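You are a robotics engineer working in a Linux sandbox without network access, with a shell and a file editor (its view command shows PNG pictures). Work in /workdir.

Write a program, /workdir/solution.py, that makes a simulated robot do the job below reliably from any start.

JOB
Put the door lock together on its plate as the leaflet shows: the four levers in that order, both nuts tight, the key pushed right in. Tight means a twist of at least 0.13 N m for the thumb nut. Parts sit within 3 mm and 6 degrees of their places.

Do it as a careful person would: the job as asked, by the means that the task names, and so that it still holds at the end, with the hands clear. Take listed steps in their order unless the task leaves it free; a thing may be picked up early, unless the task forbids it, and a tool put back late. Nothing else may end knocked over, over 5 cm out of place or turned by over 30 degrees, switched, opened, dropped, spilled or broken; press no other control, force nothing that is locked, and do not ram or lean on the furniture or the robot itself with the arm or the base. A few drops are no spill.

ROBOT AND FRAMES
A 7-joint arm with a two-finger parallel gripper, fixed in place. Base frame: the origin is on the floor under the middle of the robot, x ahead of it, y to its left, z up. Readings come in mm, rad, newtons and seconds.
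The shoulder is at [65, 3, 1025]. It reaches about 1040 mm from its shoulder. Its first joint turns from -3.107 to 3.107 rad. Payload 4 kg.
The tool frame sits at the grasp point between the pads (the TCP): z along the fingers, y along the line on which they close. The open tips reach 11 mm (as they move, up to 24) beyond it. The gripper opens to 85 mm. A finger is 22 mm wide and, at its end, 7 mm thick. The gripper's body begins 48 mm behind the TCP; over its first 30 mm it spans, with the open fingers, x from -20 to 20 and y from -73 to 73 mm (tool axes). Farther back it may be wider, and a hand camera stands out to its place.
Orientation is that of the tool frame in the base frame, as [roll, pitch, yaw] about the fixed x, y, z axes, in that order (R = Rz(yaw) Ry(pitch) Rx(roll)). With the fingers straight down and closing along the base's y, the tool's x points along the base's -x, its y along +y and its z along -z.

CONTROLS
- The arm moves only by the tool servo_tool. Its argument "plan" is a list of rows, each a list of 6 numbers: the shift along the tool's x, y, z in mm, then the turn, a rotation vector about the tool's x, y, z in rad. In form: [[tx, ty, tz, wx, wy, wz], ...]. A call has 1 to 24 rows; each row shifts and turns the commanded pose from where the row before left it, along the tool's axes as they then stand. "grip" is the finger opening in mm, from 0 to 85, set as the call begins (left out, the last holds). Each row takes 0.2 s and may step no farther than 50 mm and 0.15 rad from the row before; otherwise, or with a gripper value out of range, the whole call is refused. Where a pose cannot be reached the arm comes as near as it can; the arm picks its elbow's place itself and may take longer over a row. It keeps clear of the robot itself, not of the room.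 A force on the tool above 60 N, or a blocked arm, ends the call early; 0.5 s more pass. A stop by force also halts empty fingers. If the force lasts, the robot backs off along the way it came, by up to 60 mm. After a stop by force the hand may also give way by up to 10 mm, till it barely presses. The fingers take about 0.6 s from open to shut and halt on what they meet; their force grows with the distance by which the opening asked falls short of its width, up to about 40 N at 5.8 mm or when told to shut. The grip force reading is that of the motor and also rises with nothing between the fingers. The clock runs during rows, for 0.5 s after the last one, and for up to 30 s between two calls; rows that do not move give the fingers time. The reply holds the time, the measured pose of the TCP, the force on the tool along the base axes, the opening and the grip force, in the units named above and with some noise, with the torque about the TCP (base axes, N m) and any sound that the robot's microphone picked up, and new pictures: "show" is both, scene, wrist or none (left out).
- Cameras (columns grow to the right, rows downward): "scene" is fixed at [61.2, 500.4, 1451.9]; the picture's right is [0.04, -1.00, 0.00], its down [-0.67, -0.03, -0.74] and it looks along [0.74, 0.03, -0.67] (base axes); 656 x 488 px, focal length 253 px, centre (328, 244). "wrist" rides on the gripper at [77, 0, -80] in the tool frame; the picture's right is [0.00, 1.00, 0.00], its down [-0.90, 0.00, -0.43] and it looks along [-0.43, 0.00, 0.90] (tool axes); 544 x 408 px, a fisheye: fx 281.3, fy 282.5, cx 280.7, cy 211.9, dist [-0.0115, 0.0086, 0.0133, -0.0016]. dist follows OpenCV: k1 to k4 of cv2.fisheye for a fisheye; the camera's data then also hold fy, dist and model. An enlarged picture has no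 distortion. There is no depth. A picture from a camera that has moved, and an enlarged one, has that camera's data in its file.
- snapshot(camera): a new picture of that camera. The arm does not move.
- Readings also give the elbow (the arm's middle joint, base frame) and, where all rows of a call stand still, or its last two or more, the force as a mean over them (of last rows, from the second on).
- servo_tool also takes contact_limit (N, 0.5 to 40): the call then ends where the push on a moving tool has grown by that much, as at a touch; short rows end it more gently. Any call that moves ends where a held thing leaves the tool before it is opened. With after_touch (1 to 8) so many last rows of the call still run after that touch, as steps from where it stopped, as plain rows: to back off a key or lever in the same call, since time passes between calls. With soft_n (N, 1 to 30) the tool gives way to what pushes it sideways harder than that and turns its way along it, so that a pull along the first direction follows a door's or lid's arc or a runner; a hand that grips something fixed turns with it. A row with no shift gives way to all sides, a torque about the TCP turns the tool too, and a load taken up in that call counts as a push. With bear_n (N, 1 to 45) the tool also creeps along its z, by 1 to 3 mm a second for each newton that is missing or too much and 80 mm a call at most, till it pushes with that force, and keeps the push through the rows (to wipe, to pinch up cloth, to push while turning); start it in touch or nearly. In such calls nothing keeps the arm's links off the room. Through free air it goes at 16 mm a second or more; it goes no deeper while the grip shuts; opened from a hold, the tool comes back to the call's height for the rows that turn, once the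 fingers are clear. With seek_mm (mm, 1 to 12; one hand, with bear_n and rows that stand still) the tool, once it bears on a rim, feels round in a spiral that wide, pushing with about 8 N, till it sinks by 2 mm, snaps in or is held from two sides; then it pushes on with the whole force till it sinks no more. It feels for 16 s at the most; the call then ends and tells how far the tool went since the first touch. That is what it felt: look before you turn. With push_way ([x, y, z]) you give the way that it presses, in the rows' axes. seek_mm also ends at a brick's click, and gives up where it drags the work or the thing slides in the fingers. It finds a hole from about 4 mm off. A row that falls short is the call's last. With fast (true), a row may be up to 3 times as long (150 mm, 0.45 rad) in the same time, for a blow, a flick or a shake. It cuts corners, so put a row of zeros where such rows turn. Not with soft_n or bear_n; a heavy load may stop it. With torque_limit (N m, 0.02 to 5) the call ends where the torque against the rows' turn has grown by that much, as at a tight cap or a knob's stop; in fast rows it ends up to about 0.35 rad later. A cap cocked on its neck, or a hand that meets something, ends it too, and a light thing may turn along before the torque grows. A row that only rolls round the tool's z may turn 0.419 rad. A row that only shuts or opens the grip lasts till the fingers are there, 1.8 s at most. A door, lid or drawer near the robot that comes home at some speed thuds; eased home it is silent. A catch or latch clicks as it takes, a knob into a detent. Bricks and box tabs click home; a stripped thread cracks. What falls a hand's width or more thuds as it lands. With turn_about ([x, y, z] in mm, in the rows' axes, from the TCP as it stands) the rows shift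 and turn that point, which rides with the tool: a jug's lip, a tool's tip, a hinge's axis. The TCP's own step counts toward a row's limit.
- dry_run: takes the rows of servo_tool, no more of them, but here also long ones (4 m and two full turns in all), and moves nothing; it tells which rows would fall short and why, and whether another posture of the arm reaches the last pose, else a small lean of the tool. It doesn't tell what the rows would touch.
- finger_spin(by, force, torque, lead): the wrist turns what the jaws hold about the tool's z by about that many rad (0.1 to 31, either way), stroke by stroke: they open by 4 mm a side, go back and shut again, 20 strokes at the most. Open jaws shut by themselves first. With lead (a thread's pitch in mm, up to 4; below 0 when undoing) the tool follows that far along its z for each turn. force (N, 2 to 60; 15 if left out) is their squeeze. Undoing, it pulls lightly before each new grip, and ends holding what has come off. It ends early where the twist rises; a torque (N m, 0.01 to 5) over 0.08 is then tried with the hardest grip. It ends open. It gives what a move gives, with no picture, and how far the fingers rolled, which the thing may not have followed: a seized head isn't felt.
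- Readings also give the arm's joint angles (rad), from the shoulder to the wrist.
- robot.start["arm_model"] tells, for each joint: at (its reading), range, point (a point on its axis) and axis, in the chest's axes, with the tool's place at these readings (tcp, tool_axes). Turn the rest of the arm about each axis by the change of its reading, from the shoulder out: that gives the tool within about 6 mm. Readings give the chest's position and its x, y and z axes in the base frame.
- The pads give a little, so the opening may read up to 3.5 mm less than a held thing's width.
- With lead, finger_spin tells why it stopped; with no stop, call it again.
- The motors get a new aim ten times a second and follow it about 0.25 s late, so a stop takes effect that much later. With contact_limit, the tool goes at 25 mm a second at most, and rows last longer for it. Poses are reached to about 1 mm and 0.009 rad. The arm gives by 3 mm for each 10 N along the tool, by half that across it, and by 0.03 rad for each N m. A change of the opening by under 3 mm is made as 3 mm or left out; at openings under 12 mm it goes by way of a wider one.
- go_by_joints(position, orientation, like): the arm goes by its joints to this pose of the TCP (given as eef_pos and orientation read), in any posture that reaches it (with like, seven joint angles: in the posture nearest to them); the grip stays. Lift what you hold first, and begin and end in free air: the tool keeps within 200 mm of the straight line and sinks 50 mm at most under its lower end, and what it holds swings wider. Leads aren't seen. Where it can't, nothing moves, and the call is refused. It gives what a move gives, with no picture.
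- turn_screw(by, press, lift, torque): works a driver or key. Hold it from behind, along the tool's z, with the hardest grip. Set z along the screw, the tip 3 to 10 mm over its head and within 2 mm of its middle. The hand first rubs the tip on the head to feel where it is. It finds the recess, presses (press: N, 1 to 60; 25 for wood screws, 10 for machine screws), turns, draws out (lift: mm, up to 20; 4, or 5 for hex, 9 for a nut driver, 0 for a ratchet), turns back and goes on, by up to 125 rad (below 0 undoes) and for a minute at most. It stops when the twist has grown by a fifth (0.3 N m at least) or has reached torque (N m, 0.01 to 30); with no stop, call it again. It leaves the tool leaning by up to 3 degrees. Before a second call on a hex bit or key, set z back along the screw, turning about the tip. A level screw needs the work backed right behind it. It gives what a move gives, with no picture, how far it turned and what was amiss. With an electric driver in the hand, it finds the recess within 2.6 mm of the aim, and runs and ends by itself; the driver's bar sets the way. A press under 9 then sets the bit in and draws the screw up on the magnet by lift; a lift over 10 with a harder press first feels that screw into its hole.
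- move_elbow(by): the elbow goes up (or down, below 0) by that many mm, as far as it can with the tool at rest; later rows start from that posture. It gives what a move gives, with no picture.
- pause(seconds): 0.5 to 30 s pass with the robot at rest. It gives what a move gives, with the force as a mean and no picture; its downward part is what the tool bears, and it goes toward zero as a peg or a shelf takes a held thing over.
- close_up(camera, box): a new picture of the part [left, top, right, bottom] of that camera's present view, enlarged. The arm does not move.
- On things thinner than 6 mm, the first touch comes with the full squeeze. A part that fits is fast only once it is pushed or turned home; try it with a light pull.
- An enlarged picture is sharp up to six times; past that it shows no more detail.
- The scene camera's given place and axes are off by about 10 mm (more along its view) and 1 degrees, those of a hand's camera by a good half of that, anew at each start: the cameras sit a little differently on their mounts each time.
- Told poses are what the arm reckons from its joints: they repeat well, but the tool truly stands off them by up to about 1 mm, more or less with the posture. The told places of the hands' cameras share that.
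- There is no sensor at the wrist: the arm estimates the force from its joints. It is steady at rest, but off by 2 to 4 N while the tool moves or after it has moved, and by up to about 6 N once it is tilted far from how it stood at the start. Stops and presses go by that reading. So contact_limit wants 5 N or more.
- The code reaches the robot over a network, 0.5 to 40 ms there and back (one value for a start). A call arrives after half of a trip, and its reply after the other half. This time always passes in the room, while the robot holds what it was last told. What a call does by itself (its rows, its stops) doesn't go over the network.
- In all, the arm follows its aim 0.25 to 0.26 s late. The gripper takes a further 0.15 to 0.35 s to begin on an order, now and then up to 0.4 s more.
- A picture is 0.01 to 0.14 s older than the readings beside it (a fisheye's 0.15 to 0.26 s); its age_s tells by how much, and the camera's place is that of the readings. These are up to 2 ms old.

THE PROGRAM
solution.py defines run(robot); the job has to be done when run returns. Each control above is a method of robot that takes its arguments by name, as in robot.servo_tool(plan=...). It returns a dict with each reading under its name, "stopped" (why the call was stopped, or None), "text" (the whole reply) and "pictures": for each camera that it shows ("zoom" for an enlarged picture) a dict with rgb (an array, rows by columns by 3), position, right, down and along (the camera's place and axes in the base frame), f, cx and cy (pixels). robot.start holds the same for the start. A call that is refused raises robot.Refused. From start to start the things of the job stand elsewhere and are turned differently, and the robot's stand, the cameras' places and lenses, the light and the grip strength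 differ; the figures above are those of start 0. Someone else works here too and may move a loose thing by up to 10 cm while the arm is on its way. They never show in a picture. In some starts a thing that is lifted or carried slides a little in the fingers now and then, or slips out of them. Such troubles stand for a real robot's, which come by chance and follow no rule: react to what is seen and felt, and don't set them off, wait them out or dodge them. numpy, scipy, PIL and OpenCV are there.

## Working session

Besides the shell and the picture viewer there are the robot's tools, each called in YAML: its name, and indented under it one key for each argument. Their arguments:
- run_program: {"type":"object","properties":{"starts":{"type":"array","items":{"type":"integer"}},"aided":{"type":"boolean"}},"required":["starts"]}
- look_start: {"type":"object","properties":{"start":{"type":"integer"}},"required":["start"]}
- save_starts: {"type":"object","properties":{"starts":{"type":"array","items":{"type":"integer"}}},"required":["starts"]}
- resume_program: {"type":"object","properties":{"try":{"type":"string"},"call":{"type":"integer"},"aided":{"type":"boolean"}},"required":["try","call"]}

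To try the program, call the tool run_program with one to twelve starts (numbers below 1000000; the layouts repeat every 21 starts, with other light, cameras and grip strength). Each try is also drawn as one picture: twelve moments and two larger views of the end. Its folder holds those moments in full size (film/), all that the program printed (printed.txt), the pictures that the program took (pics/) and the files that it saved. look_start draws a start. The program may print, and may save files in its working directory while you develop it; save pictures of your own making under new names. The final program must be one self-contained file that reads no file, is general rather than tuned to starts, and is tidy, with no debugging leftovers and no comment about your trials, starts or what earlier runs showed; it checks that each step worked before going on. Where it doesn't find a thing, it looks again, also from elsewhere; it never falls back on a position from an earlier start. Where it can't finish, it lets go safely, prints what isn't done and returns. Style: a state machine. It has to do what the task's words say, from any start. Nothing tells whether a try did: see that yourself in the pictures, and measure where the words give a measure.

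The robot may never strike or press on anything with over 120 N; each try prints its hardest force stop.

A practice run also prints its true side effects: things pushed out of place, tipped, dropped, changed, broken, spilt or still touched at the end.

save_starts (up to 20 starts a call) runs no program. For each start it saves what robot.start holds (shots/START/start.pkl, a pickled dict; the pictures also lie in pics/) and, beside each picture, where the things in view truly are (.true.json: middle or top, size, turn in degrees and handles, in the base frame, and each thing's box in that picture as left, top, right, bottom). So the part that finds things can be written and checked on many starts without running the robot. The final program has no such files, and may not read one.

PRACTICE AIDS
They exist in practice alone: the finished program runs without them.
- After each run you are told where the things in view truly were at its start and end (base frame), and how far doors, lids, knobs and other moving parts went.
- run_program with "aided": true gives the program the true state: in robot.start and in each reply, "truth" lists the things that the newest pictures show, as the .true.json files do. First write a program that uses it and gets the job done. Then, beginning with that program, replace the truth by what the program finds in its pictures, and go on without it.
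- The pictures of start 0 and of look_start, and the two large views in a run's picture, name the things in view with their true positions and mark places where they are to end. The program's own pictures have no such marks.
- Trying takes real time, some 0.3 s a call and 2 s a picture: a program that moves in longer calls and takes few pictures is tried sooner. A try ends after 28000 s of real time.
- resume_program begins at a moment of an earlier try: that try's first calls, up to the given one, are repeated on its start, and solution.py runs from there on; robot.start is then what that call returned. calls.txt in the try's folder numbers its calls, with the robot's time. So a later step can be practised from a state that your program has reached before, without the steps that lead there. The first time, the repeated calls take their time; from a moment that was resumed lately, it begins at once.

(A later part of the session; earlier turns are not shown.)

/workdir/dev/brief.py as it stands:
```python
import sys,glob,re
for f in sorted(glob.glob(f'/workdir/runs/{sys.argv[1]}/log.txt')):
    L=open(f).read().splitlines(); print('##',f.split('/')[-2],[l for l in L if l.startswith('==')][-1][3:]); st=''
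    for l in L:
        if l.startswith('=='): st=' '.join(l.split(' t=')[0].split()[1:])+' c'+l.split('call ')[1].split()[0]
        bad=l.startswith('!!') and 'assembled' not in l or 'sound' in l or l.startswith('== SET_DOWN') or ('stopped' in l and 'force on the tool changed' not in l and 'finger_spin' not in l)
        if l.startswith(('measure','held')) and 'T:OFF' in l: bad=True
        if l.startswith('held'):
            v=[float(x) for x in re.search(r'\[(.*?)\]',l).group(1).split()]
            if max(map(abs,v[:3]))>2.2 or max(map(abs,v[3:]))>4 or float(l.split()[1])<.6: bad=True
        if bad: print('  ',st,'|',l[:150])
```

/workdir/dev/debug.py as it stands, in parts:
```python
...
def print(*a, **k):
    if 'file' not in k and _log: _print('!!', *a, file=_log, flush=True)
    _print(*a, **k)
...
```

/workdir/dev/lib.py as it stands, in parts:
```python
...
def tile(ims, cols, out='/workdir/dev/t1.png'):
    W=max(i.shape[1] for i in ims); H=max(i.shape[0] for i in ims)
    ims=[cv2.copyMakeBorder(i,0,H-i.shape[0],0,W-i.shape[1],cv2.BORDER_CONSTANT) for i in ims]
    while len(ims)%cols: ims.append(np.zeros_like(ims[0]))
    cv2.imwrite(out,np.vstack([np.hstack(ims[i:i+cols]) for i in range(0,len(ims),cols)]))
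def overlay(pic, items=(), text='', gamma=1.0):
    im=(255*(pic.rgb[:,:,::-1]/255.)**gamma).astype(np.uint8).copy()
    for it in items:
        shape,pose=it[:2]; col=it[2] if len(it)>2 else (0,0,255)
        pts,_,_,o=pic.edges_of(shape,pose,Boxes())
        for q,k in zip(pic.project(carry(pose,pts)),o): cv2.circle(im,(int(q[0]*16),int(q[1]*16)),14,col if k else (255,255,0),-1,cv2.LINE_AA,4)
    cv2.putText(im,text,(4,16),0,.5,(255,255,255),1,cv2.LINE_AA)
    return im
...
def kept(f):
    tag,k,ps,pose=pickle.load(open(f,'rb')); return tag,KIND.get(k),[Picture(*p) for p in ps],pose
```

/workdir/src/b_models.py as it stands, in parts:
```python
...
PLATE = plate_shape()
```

```bash
cd /workdir && python3 dev/brief.py '032_*' | cut -c1-200 | head -60
```

```text
## 032_start0 FINISH key t=1868 call 792 cpu 51
   LOCATE right sleeve c330 | !! locate: the sleeve is not to be seen
   ALIGN cover c408 | held 0.6 [-3.21  0.3   5.19 -0.23  0.07  0.08] T:OFF d=[-3.7  2.5 -5.4] tilt=0/0 yaw+0
   ALIGN cover c408 | held 0.73 [-0.14  0.21 -0.06  0.15  0.03 -0.02] T:OFF d=[-3.6  3.1 -5.6] tilt=0/0 yaw+0
   INSERT cover c416 | held 0.75 [ 0.45  0.07  0.08  0.11 -0.93 -0.07] T:OFF d=[-3.1  2.5 -5.2] tilt=0/1 yaw+0
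   INSERT cover c416 | !! insert: the cover does not go in
   ALIGN cover c423 | held 0.73 [-0.33  0.1   0.23 -0.09 -0.   -0.03] T:OFF d=[-3.4  3.1 -5. ] tilt=0/0 yaw+0
   INSERT cover c427 | held 0.61 [ 0.13 -0.2  -0.07  0.24 -6.12  0.28] T:OFF d=[-4.   2.5 -4.9] tilt=6/5 yaw+0
   INSERT cover c427 | !! insert: the cover does not go in
   SET_DOWN cover c435 | == SET_DOWN cover t=861 call 435 cpu 33
   SET_DOWN cover c435 | held 0.61 [ 4.02  0.12  0.06 -3.3   1.28 -0.75] T:OFF d=[-0.6  0.6 -5.4] tilt=6/5 yaw+0
   ALIGN right nut c560 | held 0.94 [-0.76  0.5   0.74 -0.18 -5.21  0.01] T:ok d=[ 0.6  0.3 -0.5] tilt=5/0 yaw+0
   INSERT right nut c568 | !! insert: the right nut does not go in
   INSERT right nut c580 | !! insert: the right nut does not go in
   SET_DOWN right nut c588 | == SET_DOWN right nut t=1340 call 588 cpu 40
   PRESS key c671 | !! press: the key does not go right in
   PRESS key c684 | !! press: the key does not go right in
   SET_DOWN key c688 | == SET_DOWN key t=1716 call 688 cpu 43
   ALIGN key c716 |   stopped: servo_tool stopped in row 4: the held thing left the tool; the commanded pose is now the measured one
   ALIGN key c716 | !! align: the arm was stopped on its way
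   LOCATE key c722 | !! locate: the key is not to be seen
   LOCATE key c738 | !! locate: the key is no longer in its place
   LOCATE key c747 | !! locate: the key is not to be seen
   LOCATE key c765 | !! locate: the key is no longer in its place
   LOCATE key c774 | !! locate: the key is not to be seen
   LOCATE key c792 | !! locate: the key is not to be seen
   FINISH key c792 | !! Not done: key
## 032_start1 FINISH right nut t=1078 call 484 cpu 31
   INSERT bolt c82 | held 0.54 [ 0.07 -0.03 -0.41 -0.21 -0.01 -0.09] T:OFF d=[ 1.9 -2.6 -1. ] tilt=0/2 yaw+0
   INSERT right sleeve c307 | held 0.85 [-3.83 -0.14  3.96  0.04 -0.88  0.01] T:OFF d=[-1.5 -3.9 -3.6] tilt=0/1 yaw+0
   INSERT right sleeve c307 | !! insert: the right sleeve does not go in
   ALIGN right sleeve c312 | held 0.92 [-0.74 -1.81 -0.01 -0.1  -4.19  0.31] T:OFF d=[ 5.7 -0.6 -3.5] tilt=4/1 yaw+0
   ALIGN right sleeve c312 | held 0.97 [-0.28 -0.44  0.13 -0.03  1.16  0.07] T:OFF d=[ 5.8 -1.  -4.4] tilt=1/5 yaw+0
   INSERT right sleeve c322 | held 0.91 [ 0.21  0.22  0.17 -0.06  0.5  -0.03] T:OFF d=[ 5.5 -1.  -4.2] tilt=0/4 yaw+0
   INSERT right sleeve c322 | !! insert: the right sleeve does not go in
   SET_DOWN right sleeve c327 | == SET_DOWN right sleeve t=574 call 327 cpu 26
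   SET_DOWN right sleeve c327 | held 0.91 [-0.17 -0.22 -0.16  0.18  0.07  0.04] T:OFF d=[ 5.6 -1.5 -4.5] tilt=0/4 yaw+0
   ALIGN left nut c421 | held 0.94 [-3.31  0.96  1.17 -0.29 -1.46 -0.13] T:OFF d=[ 0.4 -2.3 -2.4] tilt=1/1 yaw+0
   INSERT left nut c424 | held 1.02 [-0.46 -0.02  0.43  0.01 -1.23  0.02] T:OFF d=[ 0.5 -2.5 -2.3] tilt=1/0 yaw+0
   ALIGN right nut c457 | held 0.99 [-3.27  1.96  1.25 -0.33 -1.2  -0.22] T:OFF d=[ 0.2 -3.5 -1.9] tilt=1/0 yaw+0
   ALIGN right nut c457 | held 1.11 [ 0.01 -0.37  0.33  0.24 -0.44  0.02] T:OFF d=[ 1.  -2.9 -2.1] tilt=0/1 yaw+0
   INSERT right nut c463 | held 0.97 [-0.14  0.1   0.03  0.04 -0.07 -0.04] T:OFF d=[ 1.  -3.3 -1.5] tilt=0/1 yaw+0
   CHECK right nut c480 | measure nut 0.36 [ 44.2 -17.7  14.8  13.5  -1.8  89.6] [(0.3, 0.05), (-0.3, 0.5)] T:OFF d=[-10.4 -41.  -10.9] tilt=13/180 yaw+0
   CHECK right nut c480 | !! check: the right nut does not sit right
   FINISH right nut c484 | !! Not done: right nut, key
## 032_start13 FINISH black lever t=728 call 391 cpu 35
   SET_DOWN bolt c84 | == SET_DOWN bolt t=135 call 84 cpu 13
   LOCATE black lever c320 | !! locate: the black lever is not to be seen
   LOCATE black lever c347 | !! locate: the black lever is not to be seen
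   LOCATE black lever c363 | measure black lever 1.07 [-210.2  -58.2  -16.1    0.1   -0.    -0. ] [(0.3, 0.05), (-0.3, 0.5)] T:OFF d=[ 1.7  2.3 -0.8] tilt=0/0 yaw+0
   LOCATE black lever c369 | !! locate: the black lever is not to be seen
   LOCATE black lever c391 | !! locate: the black lever is not to be seen
   FINISH black lever c391 | !! Not done: black lever, left sleeve, right sleeve, cover, left nut, right nut, key
```

```bash
cd /workdir && grep -n "calibrated" runs/032_*/log.txt; cat > dev/keeps.py <<'E'
# list the keep number of each logged picture line
import sys
n=0
for l in open(f'/workdir/runs/{sys.argv[1]}/log.txt'):
    if l.startswith(('examine','measure','held','plate','last look','dragged')): n+=1; tag=f'#{n} '
    else: tag=''
    if l.startswith('=='): call=int(l.split('call ')[1].split()[0])
    if int(sys.argv[2])<=call<=int(sys.argv[3]) and not l.startswith('  stopped: servo_tool stopped in row') : print((tag+l.rstrip())[:int(sys.argv[4]) if len(sys.argv)>4 else 150])
E
python3 dev/keeps.py 032_start0 395 417; python3 dev/keeps.py 032_start1 290 312;  python3 dev/keeps.py 032_start1 405 425
```

```text
runs/032_start0/log.txt:4:calibrated 5 1.1 [503.54 417.91 762.96] [1.27 2.32 0.39] [ 0.12 -0.05]
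runs/032_start1/log.txt:4:calibrated 6 1.0 [503.78 486.28 762.56] [ 0.78 -0.82  4.57] [0.   0.06]
runs/032_start13/log.txt:4:calibrated 5 1.01 [467.92 382.97 762.82] [-2.86 -1.41 -3.02] [ 0.03 -0.05]
== ALIGN cover t=808 call 408 cpu 23
#67 held 0.6 [-3.21  0.3   5.19 -0.23  0.07  0.08] T:OFF d=[-3.7  2.5 -5.4] tilt=0/0 yaw+0
#68 plate 0.96 [-0.54  0.09  0.03 -0.   -0.   -0.02]
#69 held 0.73 [-0.14  0.21 -0.06  0.15  0.03 -0.02] T:OFF d=[-3.6  3.1 -5.6] tilt=0/0 yaw+0
#70 plate 0.91 [-0.64  0.03  0.01 -0.   -0.   -0.02]
== INSERT cover t=821 call 416 cpu 27
#71 held 0.75 [ 0.45  0.07  0.08  0.11 -0.93 -0.07] T:OFF d=[-3.1  2.5 -5.2] tilt=0/1 yaw+0
inserted True 0.3 [ -0.02  -0.76 -16.04] [-0.5, 2.1, -1.3] misfit 0.98 16.74
!! insert: the cover does not go in
== PICK right sleeve t=512 call 291 cpu 25
grasp [  0.   0.  31. 180.   0.   0.] 14 26
#62 last look 1.11 [-0.59 -0.47 -0.02  0.    0.   -0.  ]
at grasp [-0.09 -0.05 -0.22  0.   -0.    0.  ] [1.8, 0.0, -2.8]
gripped 13.6 38.3 [1.2, -0.5, -1.2]
== ALIGN right sleeve t=536 call 303 cpu 25
#63 held 0.9 [-1.29  1.26 -0.2   0.78  0.21  0.03] T:ok d=[ 1.6 -2.1 -0.2] tilt=0/0 yaw+0
#64 plate 0.97 [-0.13 -0.37  0.17  0.    0.01  0.01]
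== INSERT right sleeve t=544 call 307 cpu 25
#65 held 0.85 [-3.83 -0.14  3.96  0.04 -0.88  0.01] T:OFF d=[-1.5 -3.9 -3.6] tilt=0/1 yaw+0
inserted False 1.0 [0.17 0.72 0.36] [1.4, 1.3, -1.1] misfit 3.79 -4.29
!! insert: the right sleeve does not go in
== RECOVER right sleeve t=552 call 311 cpu 25
== ALIGN right sleeve t=554 call 312 cpu 25
#66 held 0.92 [-0.74 -1.81 -0.01 -0.1  -4.19  0.31] T:OFF d=[ 5.7 -0.6 -3.5] tilt=4/1 yaw+0
#67 plate 0.97 [-0.59  0.6   0.16 -0.   -0.    0.03]
#68 held 0.97 [-0.28 -0.44  0.13 -0.03  1.16  0.07] T:OFF d=[ 5.8 -1.  -4.4] tilt=1/5 yaw+0
#69 plate 1.0 [-0.01  0.36 -0.06  0.   -0.   -0.  ]
== PICK left nut t=732 call 409 cpu 29
grasp [  0.    0.   26.5 180.    0.    0. ] 19 31
#85 last look 1.08 [ 0.14 -0.39 -0.   -0.    0.   -0.  ]
at grasp [ 0.05 -0.3   0.21  0.01  0.01 -0.  ] [1.4, 0.7, -1.7]
gripped 18.9 37.7 [0.4, -0.8, -2.6]
== ALIGN left nut t=757 call 421 cpu 29
#86 held 0.94 [-3.31  0.96  1.17 -0.29 -1.46 -0.13] T:OFF d=[ 0.4 -2.3 -2.4] tilt=1/1 yaw+0
#87 plate 0.99 [-0.15 -0.6  -0.03 -0.    0.    0.08]
== INSERT left nut t=762 call 424 cpu 29
#88 held 1.02 [-0.46 -0.02  0.43  0.01 -1.23  0.02] T:OFF d=[ 0.5 -2.5 -2.3] tilt=1/0 yaw+0
inserted False 3.0 [-0.57  0.04 -1.57] [-0.4, -0.8, 1.8] misfit 1.18 1.16
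```

```bash
cd /workdir && cat > dev/show3.py <<'E'
# show3.py scale run:n,n run:n ...
exec(open('/workdir/dev/lib.py').read())
sc=float(sys.argv[1]); ims=[]
for a in sys.argv[2:]:
    run,ns=a.split(':')
    for n in ns.split(','):
        f=glob.glob(f'/workdir/runs/{run}/keep_{int(n):03d}_*.pkl')[0]; tag,k,ps,pose=kept(f)
        for p in ps: ims.append(cv2.resize(overlay(p,[(k.shape if k else PLATE,pose)],run[4:]+' '+f.split('keep_')[1][:-4],.75),None,fx=sc,fy=sc,interpolation=cv2.INTER_AREA))
tile(ims,min(len(ims),int(1700/(544*sc))))
E
python3 dev/show3.py 1 032_start0:67,71 032_start1:63,65,86,66
```

```text
(no output)
```

View /workdir/dev/t1.png

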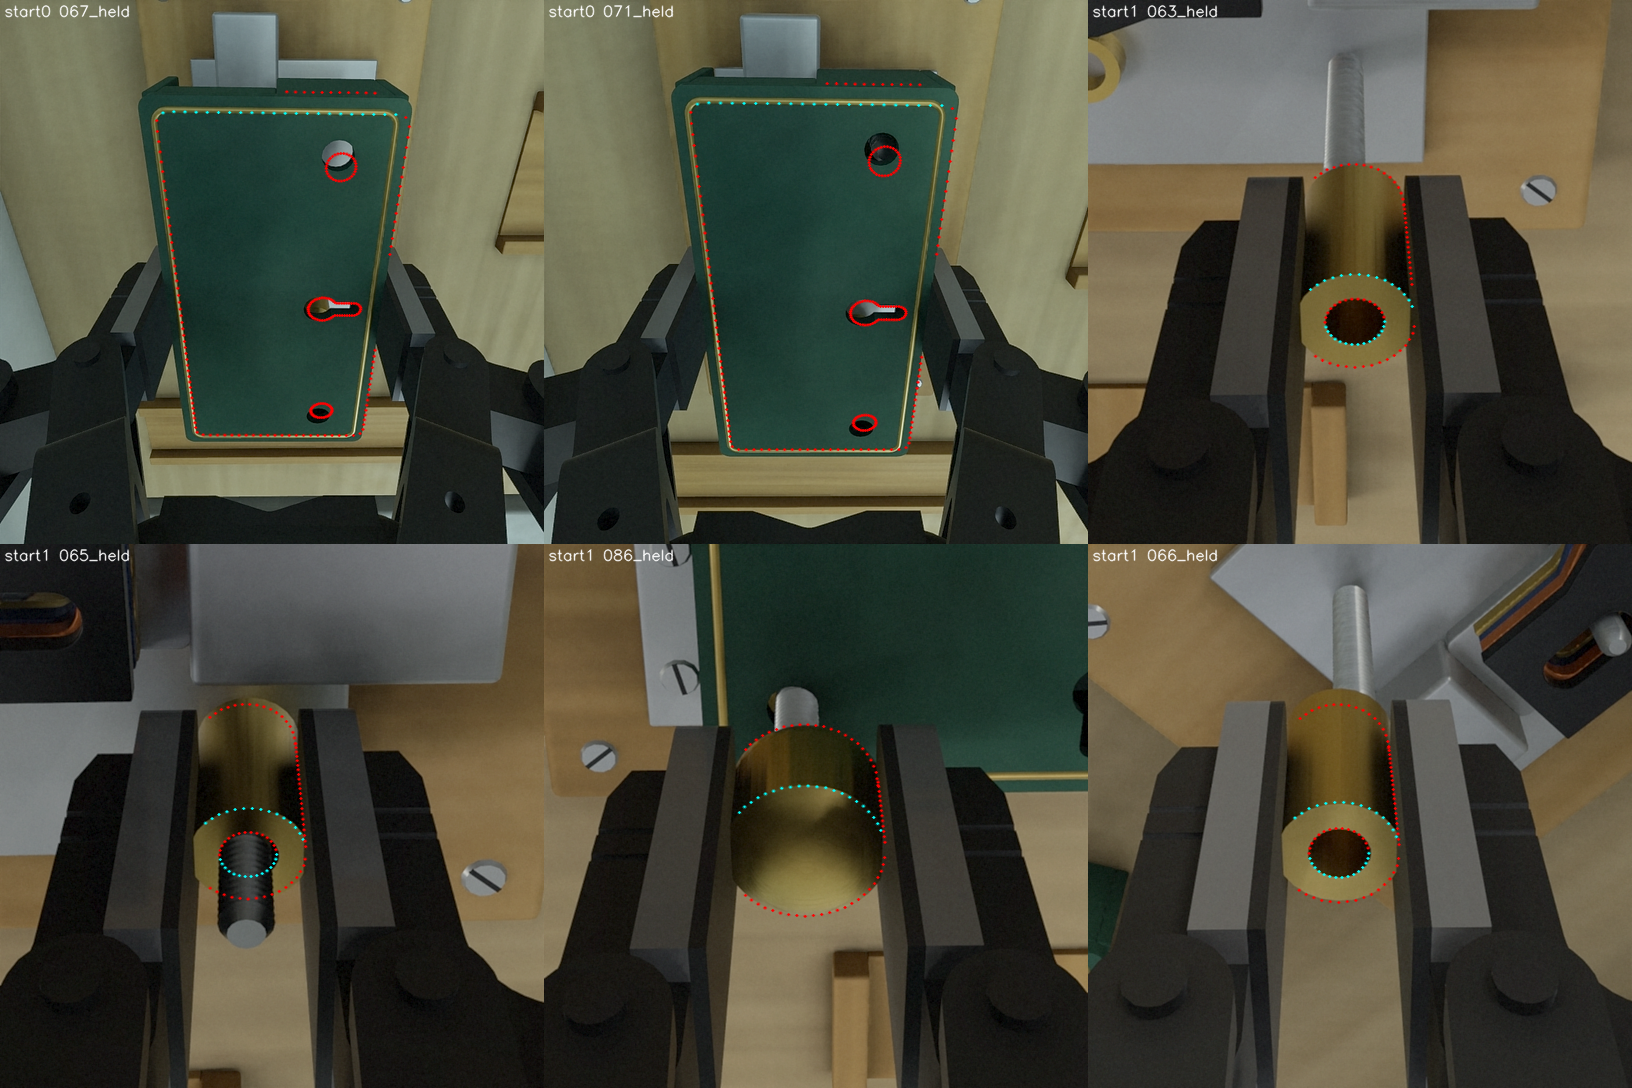

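```bash
cd /workdir && wc -l src/*.py && cat src/a_geometry.py src/b_models.py
```

```text
  176 src/a_geometry.py
  197 src/b_models.py
  277 src/c_vision.py
  130 src/d_parts.py
  140 src/e_arm.py
  165 src/f_bench.py
  492 src/g_job.py
 1577 total
"""Assembles the lever door lock on its plate, as its leaflet shows.

The hand camera does the measuring.  The program finds the plate, calibrates the camera's mount on it and
then runs a state machine over the leaflet's steps: find the part, pick it up, measure it in the fingers,
line it up, put it in, check it.  Lengths are in mm and poses are 4 x 4 matrices in the base frame.
The lock's frame has its origin on top of the steel plate, x toward the bolt's head and y toward the pins.
"""
import collections
import contextlib
import enum
import itertools

import cv2
import numpy as np
from scipy.spatial.transform import Rotation

UP = np.array([0.0, 0.0, 1.0])


# ------------------------------------------------------------------------------------------ geometry

def shift(x=0.0, y=0.0, z=0.0):
    pose = np.eye(4)
    pose[:3, 3] = x, y, z
    return pose


def turn(axis, degrees):
    pose = np.eye(4)
    c, s = np.cos(np.radians(degrees)), np.sin(np.radians(degrees))
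    i, j = {'x': (1, 2), 'y': (2, 0), 'z': (0, 1)}[axis]
    pose[i, i], pose[i, j], pose[j, i], pose[j, j] = c, -s, s, c
    return pose


def twist(steps):
    """Poses from rows of a shift and a rotation vector."""
    steps = np.asarray(steps, float)
    poses = np.zeros(steps.shape[:-1] + (4, 4))
    poses[..., :3, :3] = Rotation.from_rotvec(steps[..., 3:]).as_matrix()
    poses[..., :3, 3] = steps[..., :3]
    poses[..., 3, 3] = 1
    return poses


def untwist(pose):
    return np.r_[pose[:3, 3], Rotation.from_matrix(pose[:3, :3]).as_rotvec()]


def inverse(pose):
    out = np.eye(4)
    out[:3, :3] = pose[:3, :3].T
    out[:3, 3] = -pose[:3, :3].T @ pose[:3, 3]
    return out


def carry(pose, points):
    return points @ np.swapaxes(pose[..., :3, :3], -1, -2) + (pose[:3, 3] if pose.ndim == 2 else pose[:, None, :3, 3])


def raised(pose, height):
    return shift(z=height) @ pose


def unit(vectors):
    return vectors / np.maximum(np.linalg.norm(vectors, axis=-1, keepdims=True), 1e-9)


def wrap(degrees):
    return (degrees + 180) % 360 - 180


def angle_between(a, b):
    return np.degrees(np.arccos(np.clip(unit(a) @ unit(b), -1, 1)))


def swing(a, b):
    """The shortest turn that takes direction a to direction b."""
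    return twist(np.r_[0, 0, 0, unit(np.cross(a, b)) * np.radians(angle_between(a, b))])


def heading(pose):
    return np.degrees(np.arctan2(pose[1, 0], pose[0, 0]))


DOWN = turn('x', 180)


def swivel(tool):
    """The heading that a tool would have if it were set upright."""
    return heading(swing(tool[:3, 2], -UP) @ tool)


def line(start, goal, step, way_round=0.0):
    """Tool poses on the straight way; of the turns that lead to the goal it makes the one nearest to way_round."""
    leans = [untwist(swing(-UP, pose[:3, 2])) for pose in (start, goal)]
    angle = way_round + wrap(swivel(goal) - swivel(start) - way_round)
    count = int(np.ceil(max(np.linalg.norm(goal[:3, 3] - start[:3, 3]) / step, 1,
                            (np.linalg.norm(leans[1] - leans[0]) + np.radians(abs(angle))) / 0.13)))
    return [shift(*(start[:3, 3] * (1 - t) + goal[:3, 3] * t)) @ twist(leans[0] * (1 - t) + leans[1] * t)
            @ turn('z', swivel(start) + angle * t) @ DOWN for t in np.arange(1, count + 1) / count]


class Boxes:
    """A set of oriented boxes."""

    def __init__(self, centres=(), halves=(), axes=()):
        self.centres = np.reshape(centres, (-1, 3)).astype(float)
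        self.halves = np.reshape(halves, (-1, 3)).astype(float)
        self.axes = np.reshape(axes, (-1, 3, 3)).astype(float)

    @staticmethod
    def of(*spans):
        """From rows of x from, x to, y from, y to, z from, z to."""
        spans = np.reshape(spans, (-1, 3, 2))
        return Boxes(spans.mean(2), np.abs(np.diff(spans, axis=2)) / 2, [np.eye(3)] * len(spans))

    @staticmethod
    def post(x, y, radius, bottom, top):
        """An upright cylinder, as an octagon."""
        slab = Boxes.of((-radius, radius, -0.41 * radius, 0.41 * radius, bottom, top))
        return sum((slab.at(shift(x, y) @ turn('z', a)) for a in (0, 45, 90, 135)), Boxes())

    def __add__(self, other):
        return Boxes(np.r_[self.centres, other.centres], np.r_[self.halves, other.halves], np.r_[self.axes, other.axes])

    def at(self, pose):
        return Boxes(carry(pose, self.centres), self.halves, pose[:3, :3] @ self.axes)

    def part(self, which):
        return Boxes(self.centres[which], self.halves[which], self.axes[which])

    def grown(self, by):
        return Boxes(self.centres, np.maximum(self.halves + by, 0.01), self.axes)

    def corners(self):
        signs = np.array(list(itertools.product((-1, 1), repeat=3)))
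        return (self.centres[:, None] + (signs * self.halves[:, None]) @ self.axes.swapaxes(1, 2)).reshape(-1, 3)

    def gap(self, other, enough=25.0):
        """A lower bound of the distance to the other boxes; below zero where they overlap."""
        if not len(self.centres) or not len(other.centres):
            return enough
        offset = np.einsum('ijk,jkl->ijl', self.centres[:, None] - other.centres, other.axes)
        rough = np.linalg.norm(np.maximum(np.abs(offset) - other.halves, 0), axis=2)
        i, j = np.nonzero(rough - np.linalg.norm(self.halves, axis=1)[:, None] < enough)
        if not len(i):
            return enough
        mine, theirs = self.axes[i].swapaxes(1, 2), other.axes[j].swapaxes(1, 2)
        ways = unit(np.concatenate([mine, theirs, np.cross(mine[:, :, None], theirs[:, None]).reshape(-1, 9, 3)], 1))
        gaps = (np.abs(ways @ (self.centres[i] - other.centres[j])[..., None])
                - np.abs(ways @ self.axes[i]) @ self.halves[i][..., None]
                - np.abs(ways @ other.axes[j]) @ other.halves[j][..., None])[..., 0]
        gaps[np.linalg.norm(ways, axis=2) < 0.5] = -np.inf
        return min(enough, gaps.max(1).min())

    @property
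    def tops(self):
        return self.centres[:, 2] + (np.abs(self.axes[:, 2]) * self.halves).sum(1)

    def floors(self, points):
        """The top of the highest level box under each point."""
        offset = np.einsum('ijk,jkl->ijl', points[:, None] - self.centres, self.axes)
        under = (np.abs(offset[..., :2]) < self.halves[:, :2]).all(2) & (self.tops < points[:, 2:] + 1)
        return np.where(under, self.tops, -1e6).max(1)

    def hide(self, eye, points):
        """Which points lie behind a box, seen from the eye."""
        start = np.einsum('jk,jkl->jl', eye - self.centres, self.axes)
        way = np.einsum('ik,jkl->ijl', points - eye, self.axes)
        way[np.abs(way) < 1e-9] = 1e-9
        a, b = (-self.halves - start) / way, (self.halves - start) / way
        enter, leave = np.minimum(a, b).max(2), np.maximum(a, b).min(2)
        return ((enter < leave) & (enter < 1) & (leave > 0)).any(1)


# -------------------------------------------------------------------------------- shapes of the things

def arc(x, y, radius, start=0, stop=360):
    angles = np.radians(np.linspace(start, stop, max(3, int(abs(stop - start) / 15)) + 1))
    return np.c_[x + radius * np.cos(angles), y + radius * np.sin(angles)]


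def circle(x, y, radius):
    return arc(x, y, radius)[:-1]


def slot(left, right, radius):
    return np.r_[arc(right, 0, radius, -90, 90), arc(left, 0, radius, 90, 270)]


def rounded(left, right, half, radius):
    x, y = (right - radius, left + radius), half - radius
    return np.r_[arc(x[0], y, radius, 0, 90), arc(x[1], y, radius, 90, 180),
                 arc(x[1], -y, radius, 180, 270), arc(x[0], -y, radius, 270, 360)]


def along(outline, spacing):
    """Evenly spaced points of a closed outline, and its direction at each."""
    outline = np.asarray(outline, float)
    sides = np.roll(outline, -1, 0) - outline
    ends = np.r_[0, np.cumsum(np.linalg.norm(sides, axis=1))]
    count = max(12, int(ends[-1] / spacing))
    places = (np.arange(count) + 0.5) * ends[-1] / count
    i = np.searchsorted(ends, places) - 1
    return outline[i] + unit(sides[i]) * (places - ends[i])[:, None], unit(sides[i])


class Shape:
    """The edges of a thing, for finding its pose in pictures; boxes enclose it, and solid ones hide its far edges."""

    def __init__(self, boxes, solid=None):
        self.boxes, self.solid = boxes, boxes if solid is None else solid
        self.points, self.tangents, self.faces, self.sides = (np.zeros((0, 3)) for _ in range(4))
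        self.heights, self.bores, self.rods = np.zeros(0), np.zeros(0), []

    def rim(self, outline, z, other_z, hole=False, spacing=1.5, pose=np.eye(4), keep=None):
        """The edge at height z of a wall that follows a counter-clockwise outline and ends at other_z."""
        flat, way = along(outline, spacing)
        if keep:
            flat, way = flat[keep(*flat.T)], way[keep(*flat.T)]
        count, rotation = len(flat), pose[:3, :3].T
        side = np.c_[way[:, 1], -way[:, 0], np.zeros(count)] * (-1 if hole else 1)
        self.points = np.r_[self.points, carry(pose, np.c_[flat, np.full(count, z)])]
        self.tangents = np.r_[self.tangents, np.c_[way, np.zeros(count)] @ rotation]
        self.faces = np.r_[self.faces, np.tile(UP * np.sign(z - other_z), (count, 1)) @ rotation]
        self.sides = np.r_[self.sides, side @ rotation]
        self.heights = np.r_[self.heights, np.full(count, abs(z - other_z))]
        self.bores = np.r_[self.bores, np.full(count, np.ptp(flat, axis=0).min() if hole else 1e6)]
        return self

    def wall(self, outline, bottom, top, **options):
        return self.rim(outline, top, bottom, **options).rim(outline, bottom, top, **options)

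    def rod(self, x, y, radius, bottom, top, spacing=1.5):
        """An upright cylinder, whose outline depends on where it is seen from."""
        self.rods.append((np.array([x, y]), radius, np.arange(bottom + spacing / 2, top, spacing)))
        return self

    def edges(self, eye):
        """Points, directions and outward normals of the edges that show from the eye, and which are outlines."""
        view = unit(eye - self.points)
        face, side = (view * self.faces).sum(1), (view * self.sides).sum(1)
        through = (side > 0) & (self.heights * (1 - face ** 2) < self.bores * side * -face)
        outline = np.where(face > 0, side * self.heights < 0.1, through & (side * self.heights >= 0.1))
        crease = (face > 0.1) & (side * self.heights > 0.9)
        shown = outline | crease
        outward = np.where((face > 0)[:, None], self.sides, self.faces)
        out = [(self.points[shown], self.tangents[shown], outward[shown], outline[shown])]
        for centre, radius, heights in self.rods:
            toward = eye[:2] - centre
            if np.linalg.norm(toward) < max(2 * radius, 0.2 * abs(eye[2] - heights.mean())):
                continue
            middle, spread = np.arctan2(toward[1], toward[0]), np.arccos(radius / np.linalg.norm(toward))
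            for angle in (middle - spread, middle + spread):
                normals = np.tile([np.cos(angle), np.sin(angle), 0], (len(heights), 1))
                points = np.c_[centre + radius * normals[:, :2], heights]
                out.append((points, np.tile(UP, (len(heights), 1)), normals, np.ones(len(heights), bool)))
        return [np.concatenate(column) for column in zip(*out)]


BENCH = -23.0
BENCH_TOP = ((-261, 450), (-224, 131))
PINS = ((-34.0, 12.5, 3.0, 1.8), (14.0, 12.5, 2.5, 1.25))
STUDS = ((-44.0, -14.0), (44.0, -14.0))
BUSH = (0.0, -12.0)
PIN_TOP, STUD_TOP = 20.7, 34.3
KEY_BLOCK = (265.0, -85.0, -20.0)


def plate_shape():
    boxes = Boxes.of((-88, 88, -50.5, 50.5, BENCH, -2.5), (-70, 58, -34, 34, -2.5, 0)) + Boxes.post(*BUSH, 6.2, 0, 5.3)
    shape = Shape(boxes).wall([(-69.9, -33.7), (57.8, -33.7), (57.8, 33.7), (-69.9, 33.7)], -2.5, 0, spacing=2.5)
    shape.rim(circle(*BUSH, 6.15), 5.3, 0).rim(circle(*BUSH, 3.8), 5.3, 0, hole=True)
    for x, y, radius, tip, top in [pin + (PIN_TOP,) for pin in PINS] + [stud + (3, 1.95, STUD_TOP) for stud in STUDS]:
        shape.rim(circle(x, y, tip), top, top - 30).rod(x, y, radius, 2, top - 3, 3)
        shape.boxes = shape.solid = shape.boxes + Boxes.of((x - radius, x + radius, y - radius, y + radius, 0, top))
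    for x, y in itertools.product((-80, 80), (-42, 42)):
        shape.rim(circle(x, y, 3), -1.9, -2.5)
    return shape


def lever_outlines(belly, gate):
    outer = [(-10, 4), (-10, -4), (-5, -10.5), (20, -10.5), (28, -10.5 - belly), (40, -10.5 - belly), (48, -10.5),
             (65, -10.5), (65, 10.5), (-5, 10.5)]
    return [np.array(outer), circle(0, 0, 3.7), slot(gate, gate + 10, 3.5)]


def lever_shape(belly, gate):
    outer, hole, gate = lever_outlines(belly, gate)
    shape = Shape(Boxes.of((-5, 65, -10.5, 10.5, 0, 3), (-10, -5, -6, 6, 0, 3), (25, 43, -10.5 - belly, -10.5, 0, 3)), Boxes())
    return shape.wall(outer, 0, 3).wall(hole, 0, 3, hole=True, spacing=1).wall(gate, 0, 3, hole=True, spacing=1)


def bolt_shape():
    boxes = Boxes.of((-12.8, 72, -10.4, 10.4, 0, 4), (72, 108.4, -10.4, 10.4, 0, 13))
    shape, outer = Shape(boxes, boxes.part([1])), rounded(-12.8, 108.4, 10.3, 1.5)
    shape.rim(outer, 0, 4).rim(outer, 3.9, 0, keep=lambda x, y: x < 71).rim(rounded(72.3, 107.8, 10.1, 1.5), 12.6, 4)
    for outline in (slot(-3, 3, 3.7), slot(45, 51, 3.3)):
        shape.wall(outline, 0, 3.9, hole=True, spacing=1)
    return shape


def cover_shape():
    shape = Shape(Boxes.of((-57, 57, -29, 29, 0, 25)))
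    shape.rim(rounded(-57, 57, 29, 3), 25, 0, spacing=2.5)
    shape.rim(rounded(-57, 57, 29, 1), 0, 25, spacing=2.5, keep=lambda x, y: (x < 55) | (y < 0))
    keyhole = np.r_[arc(*BUSH, 4.2, -57, 237), arc(0, -20.7, 2.3, 180, 360)]
    for outline in [circle(*stud, 3.6) for stud in STUDS] + [keyhole]:
        shape.rim(outline, 25, 24.9, hole=True, spacing=0.7)
    return shape


def sleeve_shape():
    shape = Shape(Boxes.post(0, 0, 7, 0, 22)).wall(circle(0, 0, 6.9), 0, 22, spacing=1).rod(0, 0, 6.9, 0, 22, 1)
    return shape.wall(circle(0, 0, 3.4), 0, 22, hole=True, spacing=0.7)


def nut_shape():
    body = Boxes.post(0, 0, 9.55, 0, 13.5)
    shape = Shape(body + Boxes.of((-3, 3, -3, 3, 13.5, 16)), body)
    return shape.wall(circle(0, 0, 9.55), 0.5, 13.5, spacing=1).rod(0, 0, 9.55, 0.5, 13.5, 1)


def key_shape():
    bow, bit = shift(z=54) @ turn('x', 90), turn('z', 90) @ turn('x', 90)
    shape = Shape(Boxes.of((-13, 13, -1.7, 1.7, 41, 67), (-3.3, 3.3, -3.3, 3.3, 0, 41), (-1.5, 1.5, -10, 0, 7, 17.5)),
                  Boxes.of((-9, 9, -2.2, 2.2, 44, 52)) + Boxes.post(0, 0, 5.1, 39.5, 42) + Boxes.post(0, 0, 3.4, 1, 40))
    shape.wall(circle(0, 0, 13), -1.7, 1.7, pose=bow, spacing=1, keep=lambda x, y: y > -11.5)
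    shape.wall(circle(0, 3, 4.3), -1.7, 1.7, pose=bow, hole=True, spacing=1)
    shape.wall([(-9.9, 7), (-3.4, 7), (-3.4, 17.5), (-9.9, 17.5)], -1.5, 1.5, pose=bit, spacing=0.7, keep=lambda x, y: x < -3.5)
    return shape.wall(circle(0, 0, 5), 40, 42, spacing=1).rim(circle(0, 0, 2.5), 0, 5, spacing=0.7).rod(0, 0, 3.3, 1, 38, 1)


def furniture():
    """What stands round the plate, in the lock's frame: bench, sill, leaflets, racks, key block and dresser."""
    rails = [(x - 4, x + 4, -139, 90, BENCH, BENCH + 8) for x in (-205, -155)]
    rails += [(x - 4, x + 4, -149, -108, BENCH, BENCH + 8) for x in (-33, 39)]
    floors = [(-209, -151, -139, 90, BENCH, BENCH + 1.5), (-37, 43, -149, -108, BENCH, BENCH + 1.5)]
    fixed = [(-900, 1200, -228, 140, BENCH - 40, BENCH - 0.7), (-280, 1200, 134, 400, BENCH, 87), (-280, 1200, 118, 400, 68, 87)]
    others = [(243, 287, -108, -64, BENCH, BENCH + 30), (325, 700, -79, 79, BENCH, BENCH + 90)]
    leaflets = Boxes.of((-220, 900, 0, 60, 0, 330)).at(shift(0, 122, 87) @ turn('x', -24))
    return Boxes.of(*rails, *floors, *fixed, *others) + leaflets


def finger_reach(opening):
    """How far the fingertips stand beyond the TCP."""
    return np.sqrt(57.1 ** 2 - (opening / 2 - 6.2) ** 2) - 33.1


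def fingers(opening, least=None):
    """The fingers at this opening, or all the room that they sweep down to the least opening."""
    least = opening if least is None else least
    inner, outer, tip, root = least / 2, opening / 2, finger_reach(least), finger_reach(opening)
    one = Boxes.of((-11, 11, inner, outer + 7, root - 38, tip), (-8, 8, outer + 7, outer + 13, root - 42, tip - 7),
                   (-19.5, 19.5, inner, outer + 31, root - 58, tip - 39),
                   (-20, 20, 6 + inner / 2, 54 + outer / 2, -62, root - 58), (-20, 20, 0, 66 + outer / 4, -97, -62))
    return one + one.at(turn('z', 180))


def padded_hand(opening, least, sideways, ahead=0.0):
    """The hand with some air round it: a little at the fingertips and more farther back."""
    both = fingers(opening, least)
    return (both.part([0, 1, 5, 6]).grown((sideways, sideways, ahead)) + both.part([2, 3, 4, 7, 8, 9]).grown(3)
            + WRIST.grown(4 + 2 * sideways))


WRIST = (Boxes.of((-19, 19, -25, 25, -65, -51), (-57, -30, -18, 18, -125, -87), (38, 101, -13, 13, -128, -86),
                  (38, 82, -50, 50, -177, -142), (-48, 48, -60, 60, -360, -255)) + Boxes.post(0, 0, 39, -260, -103))
SHUT_HAND = padded_hand(0, 0, 0.5, -1.5)
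PLATE = plate_shape()
```

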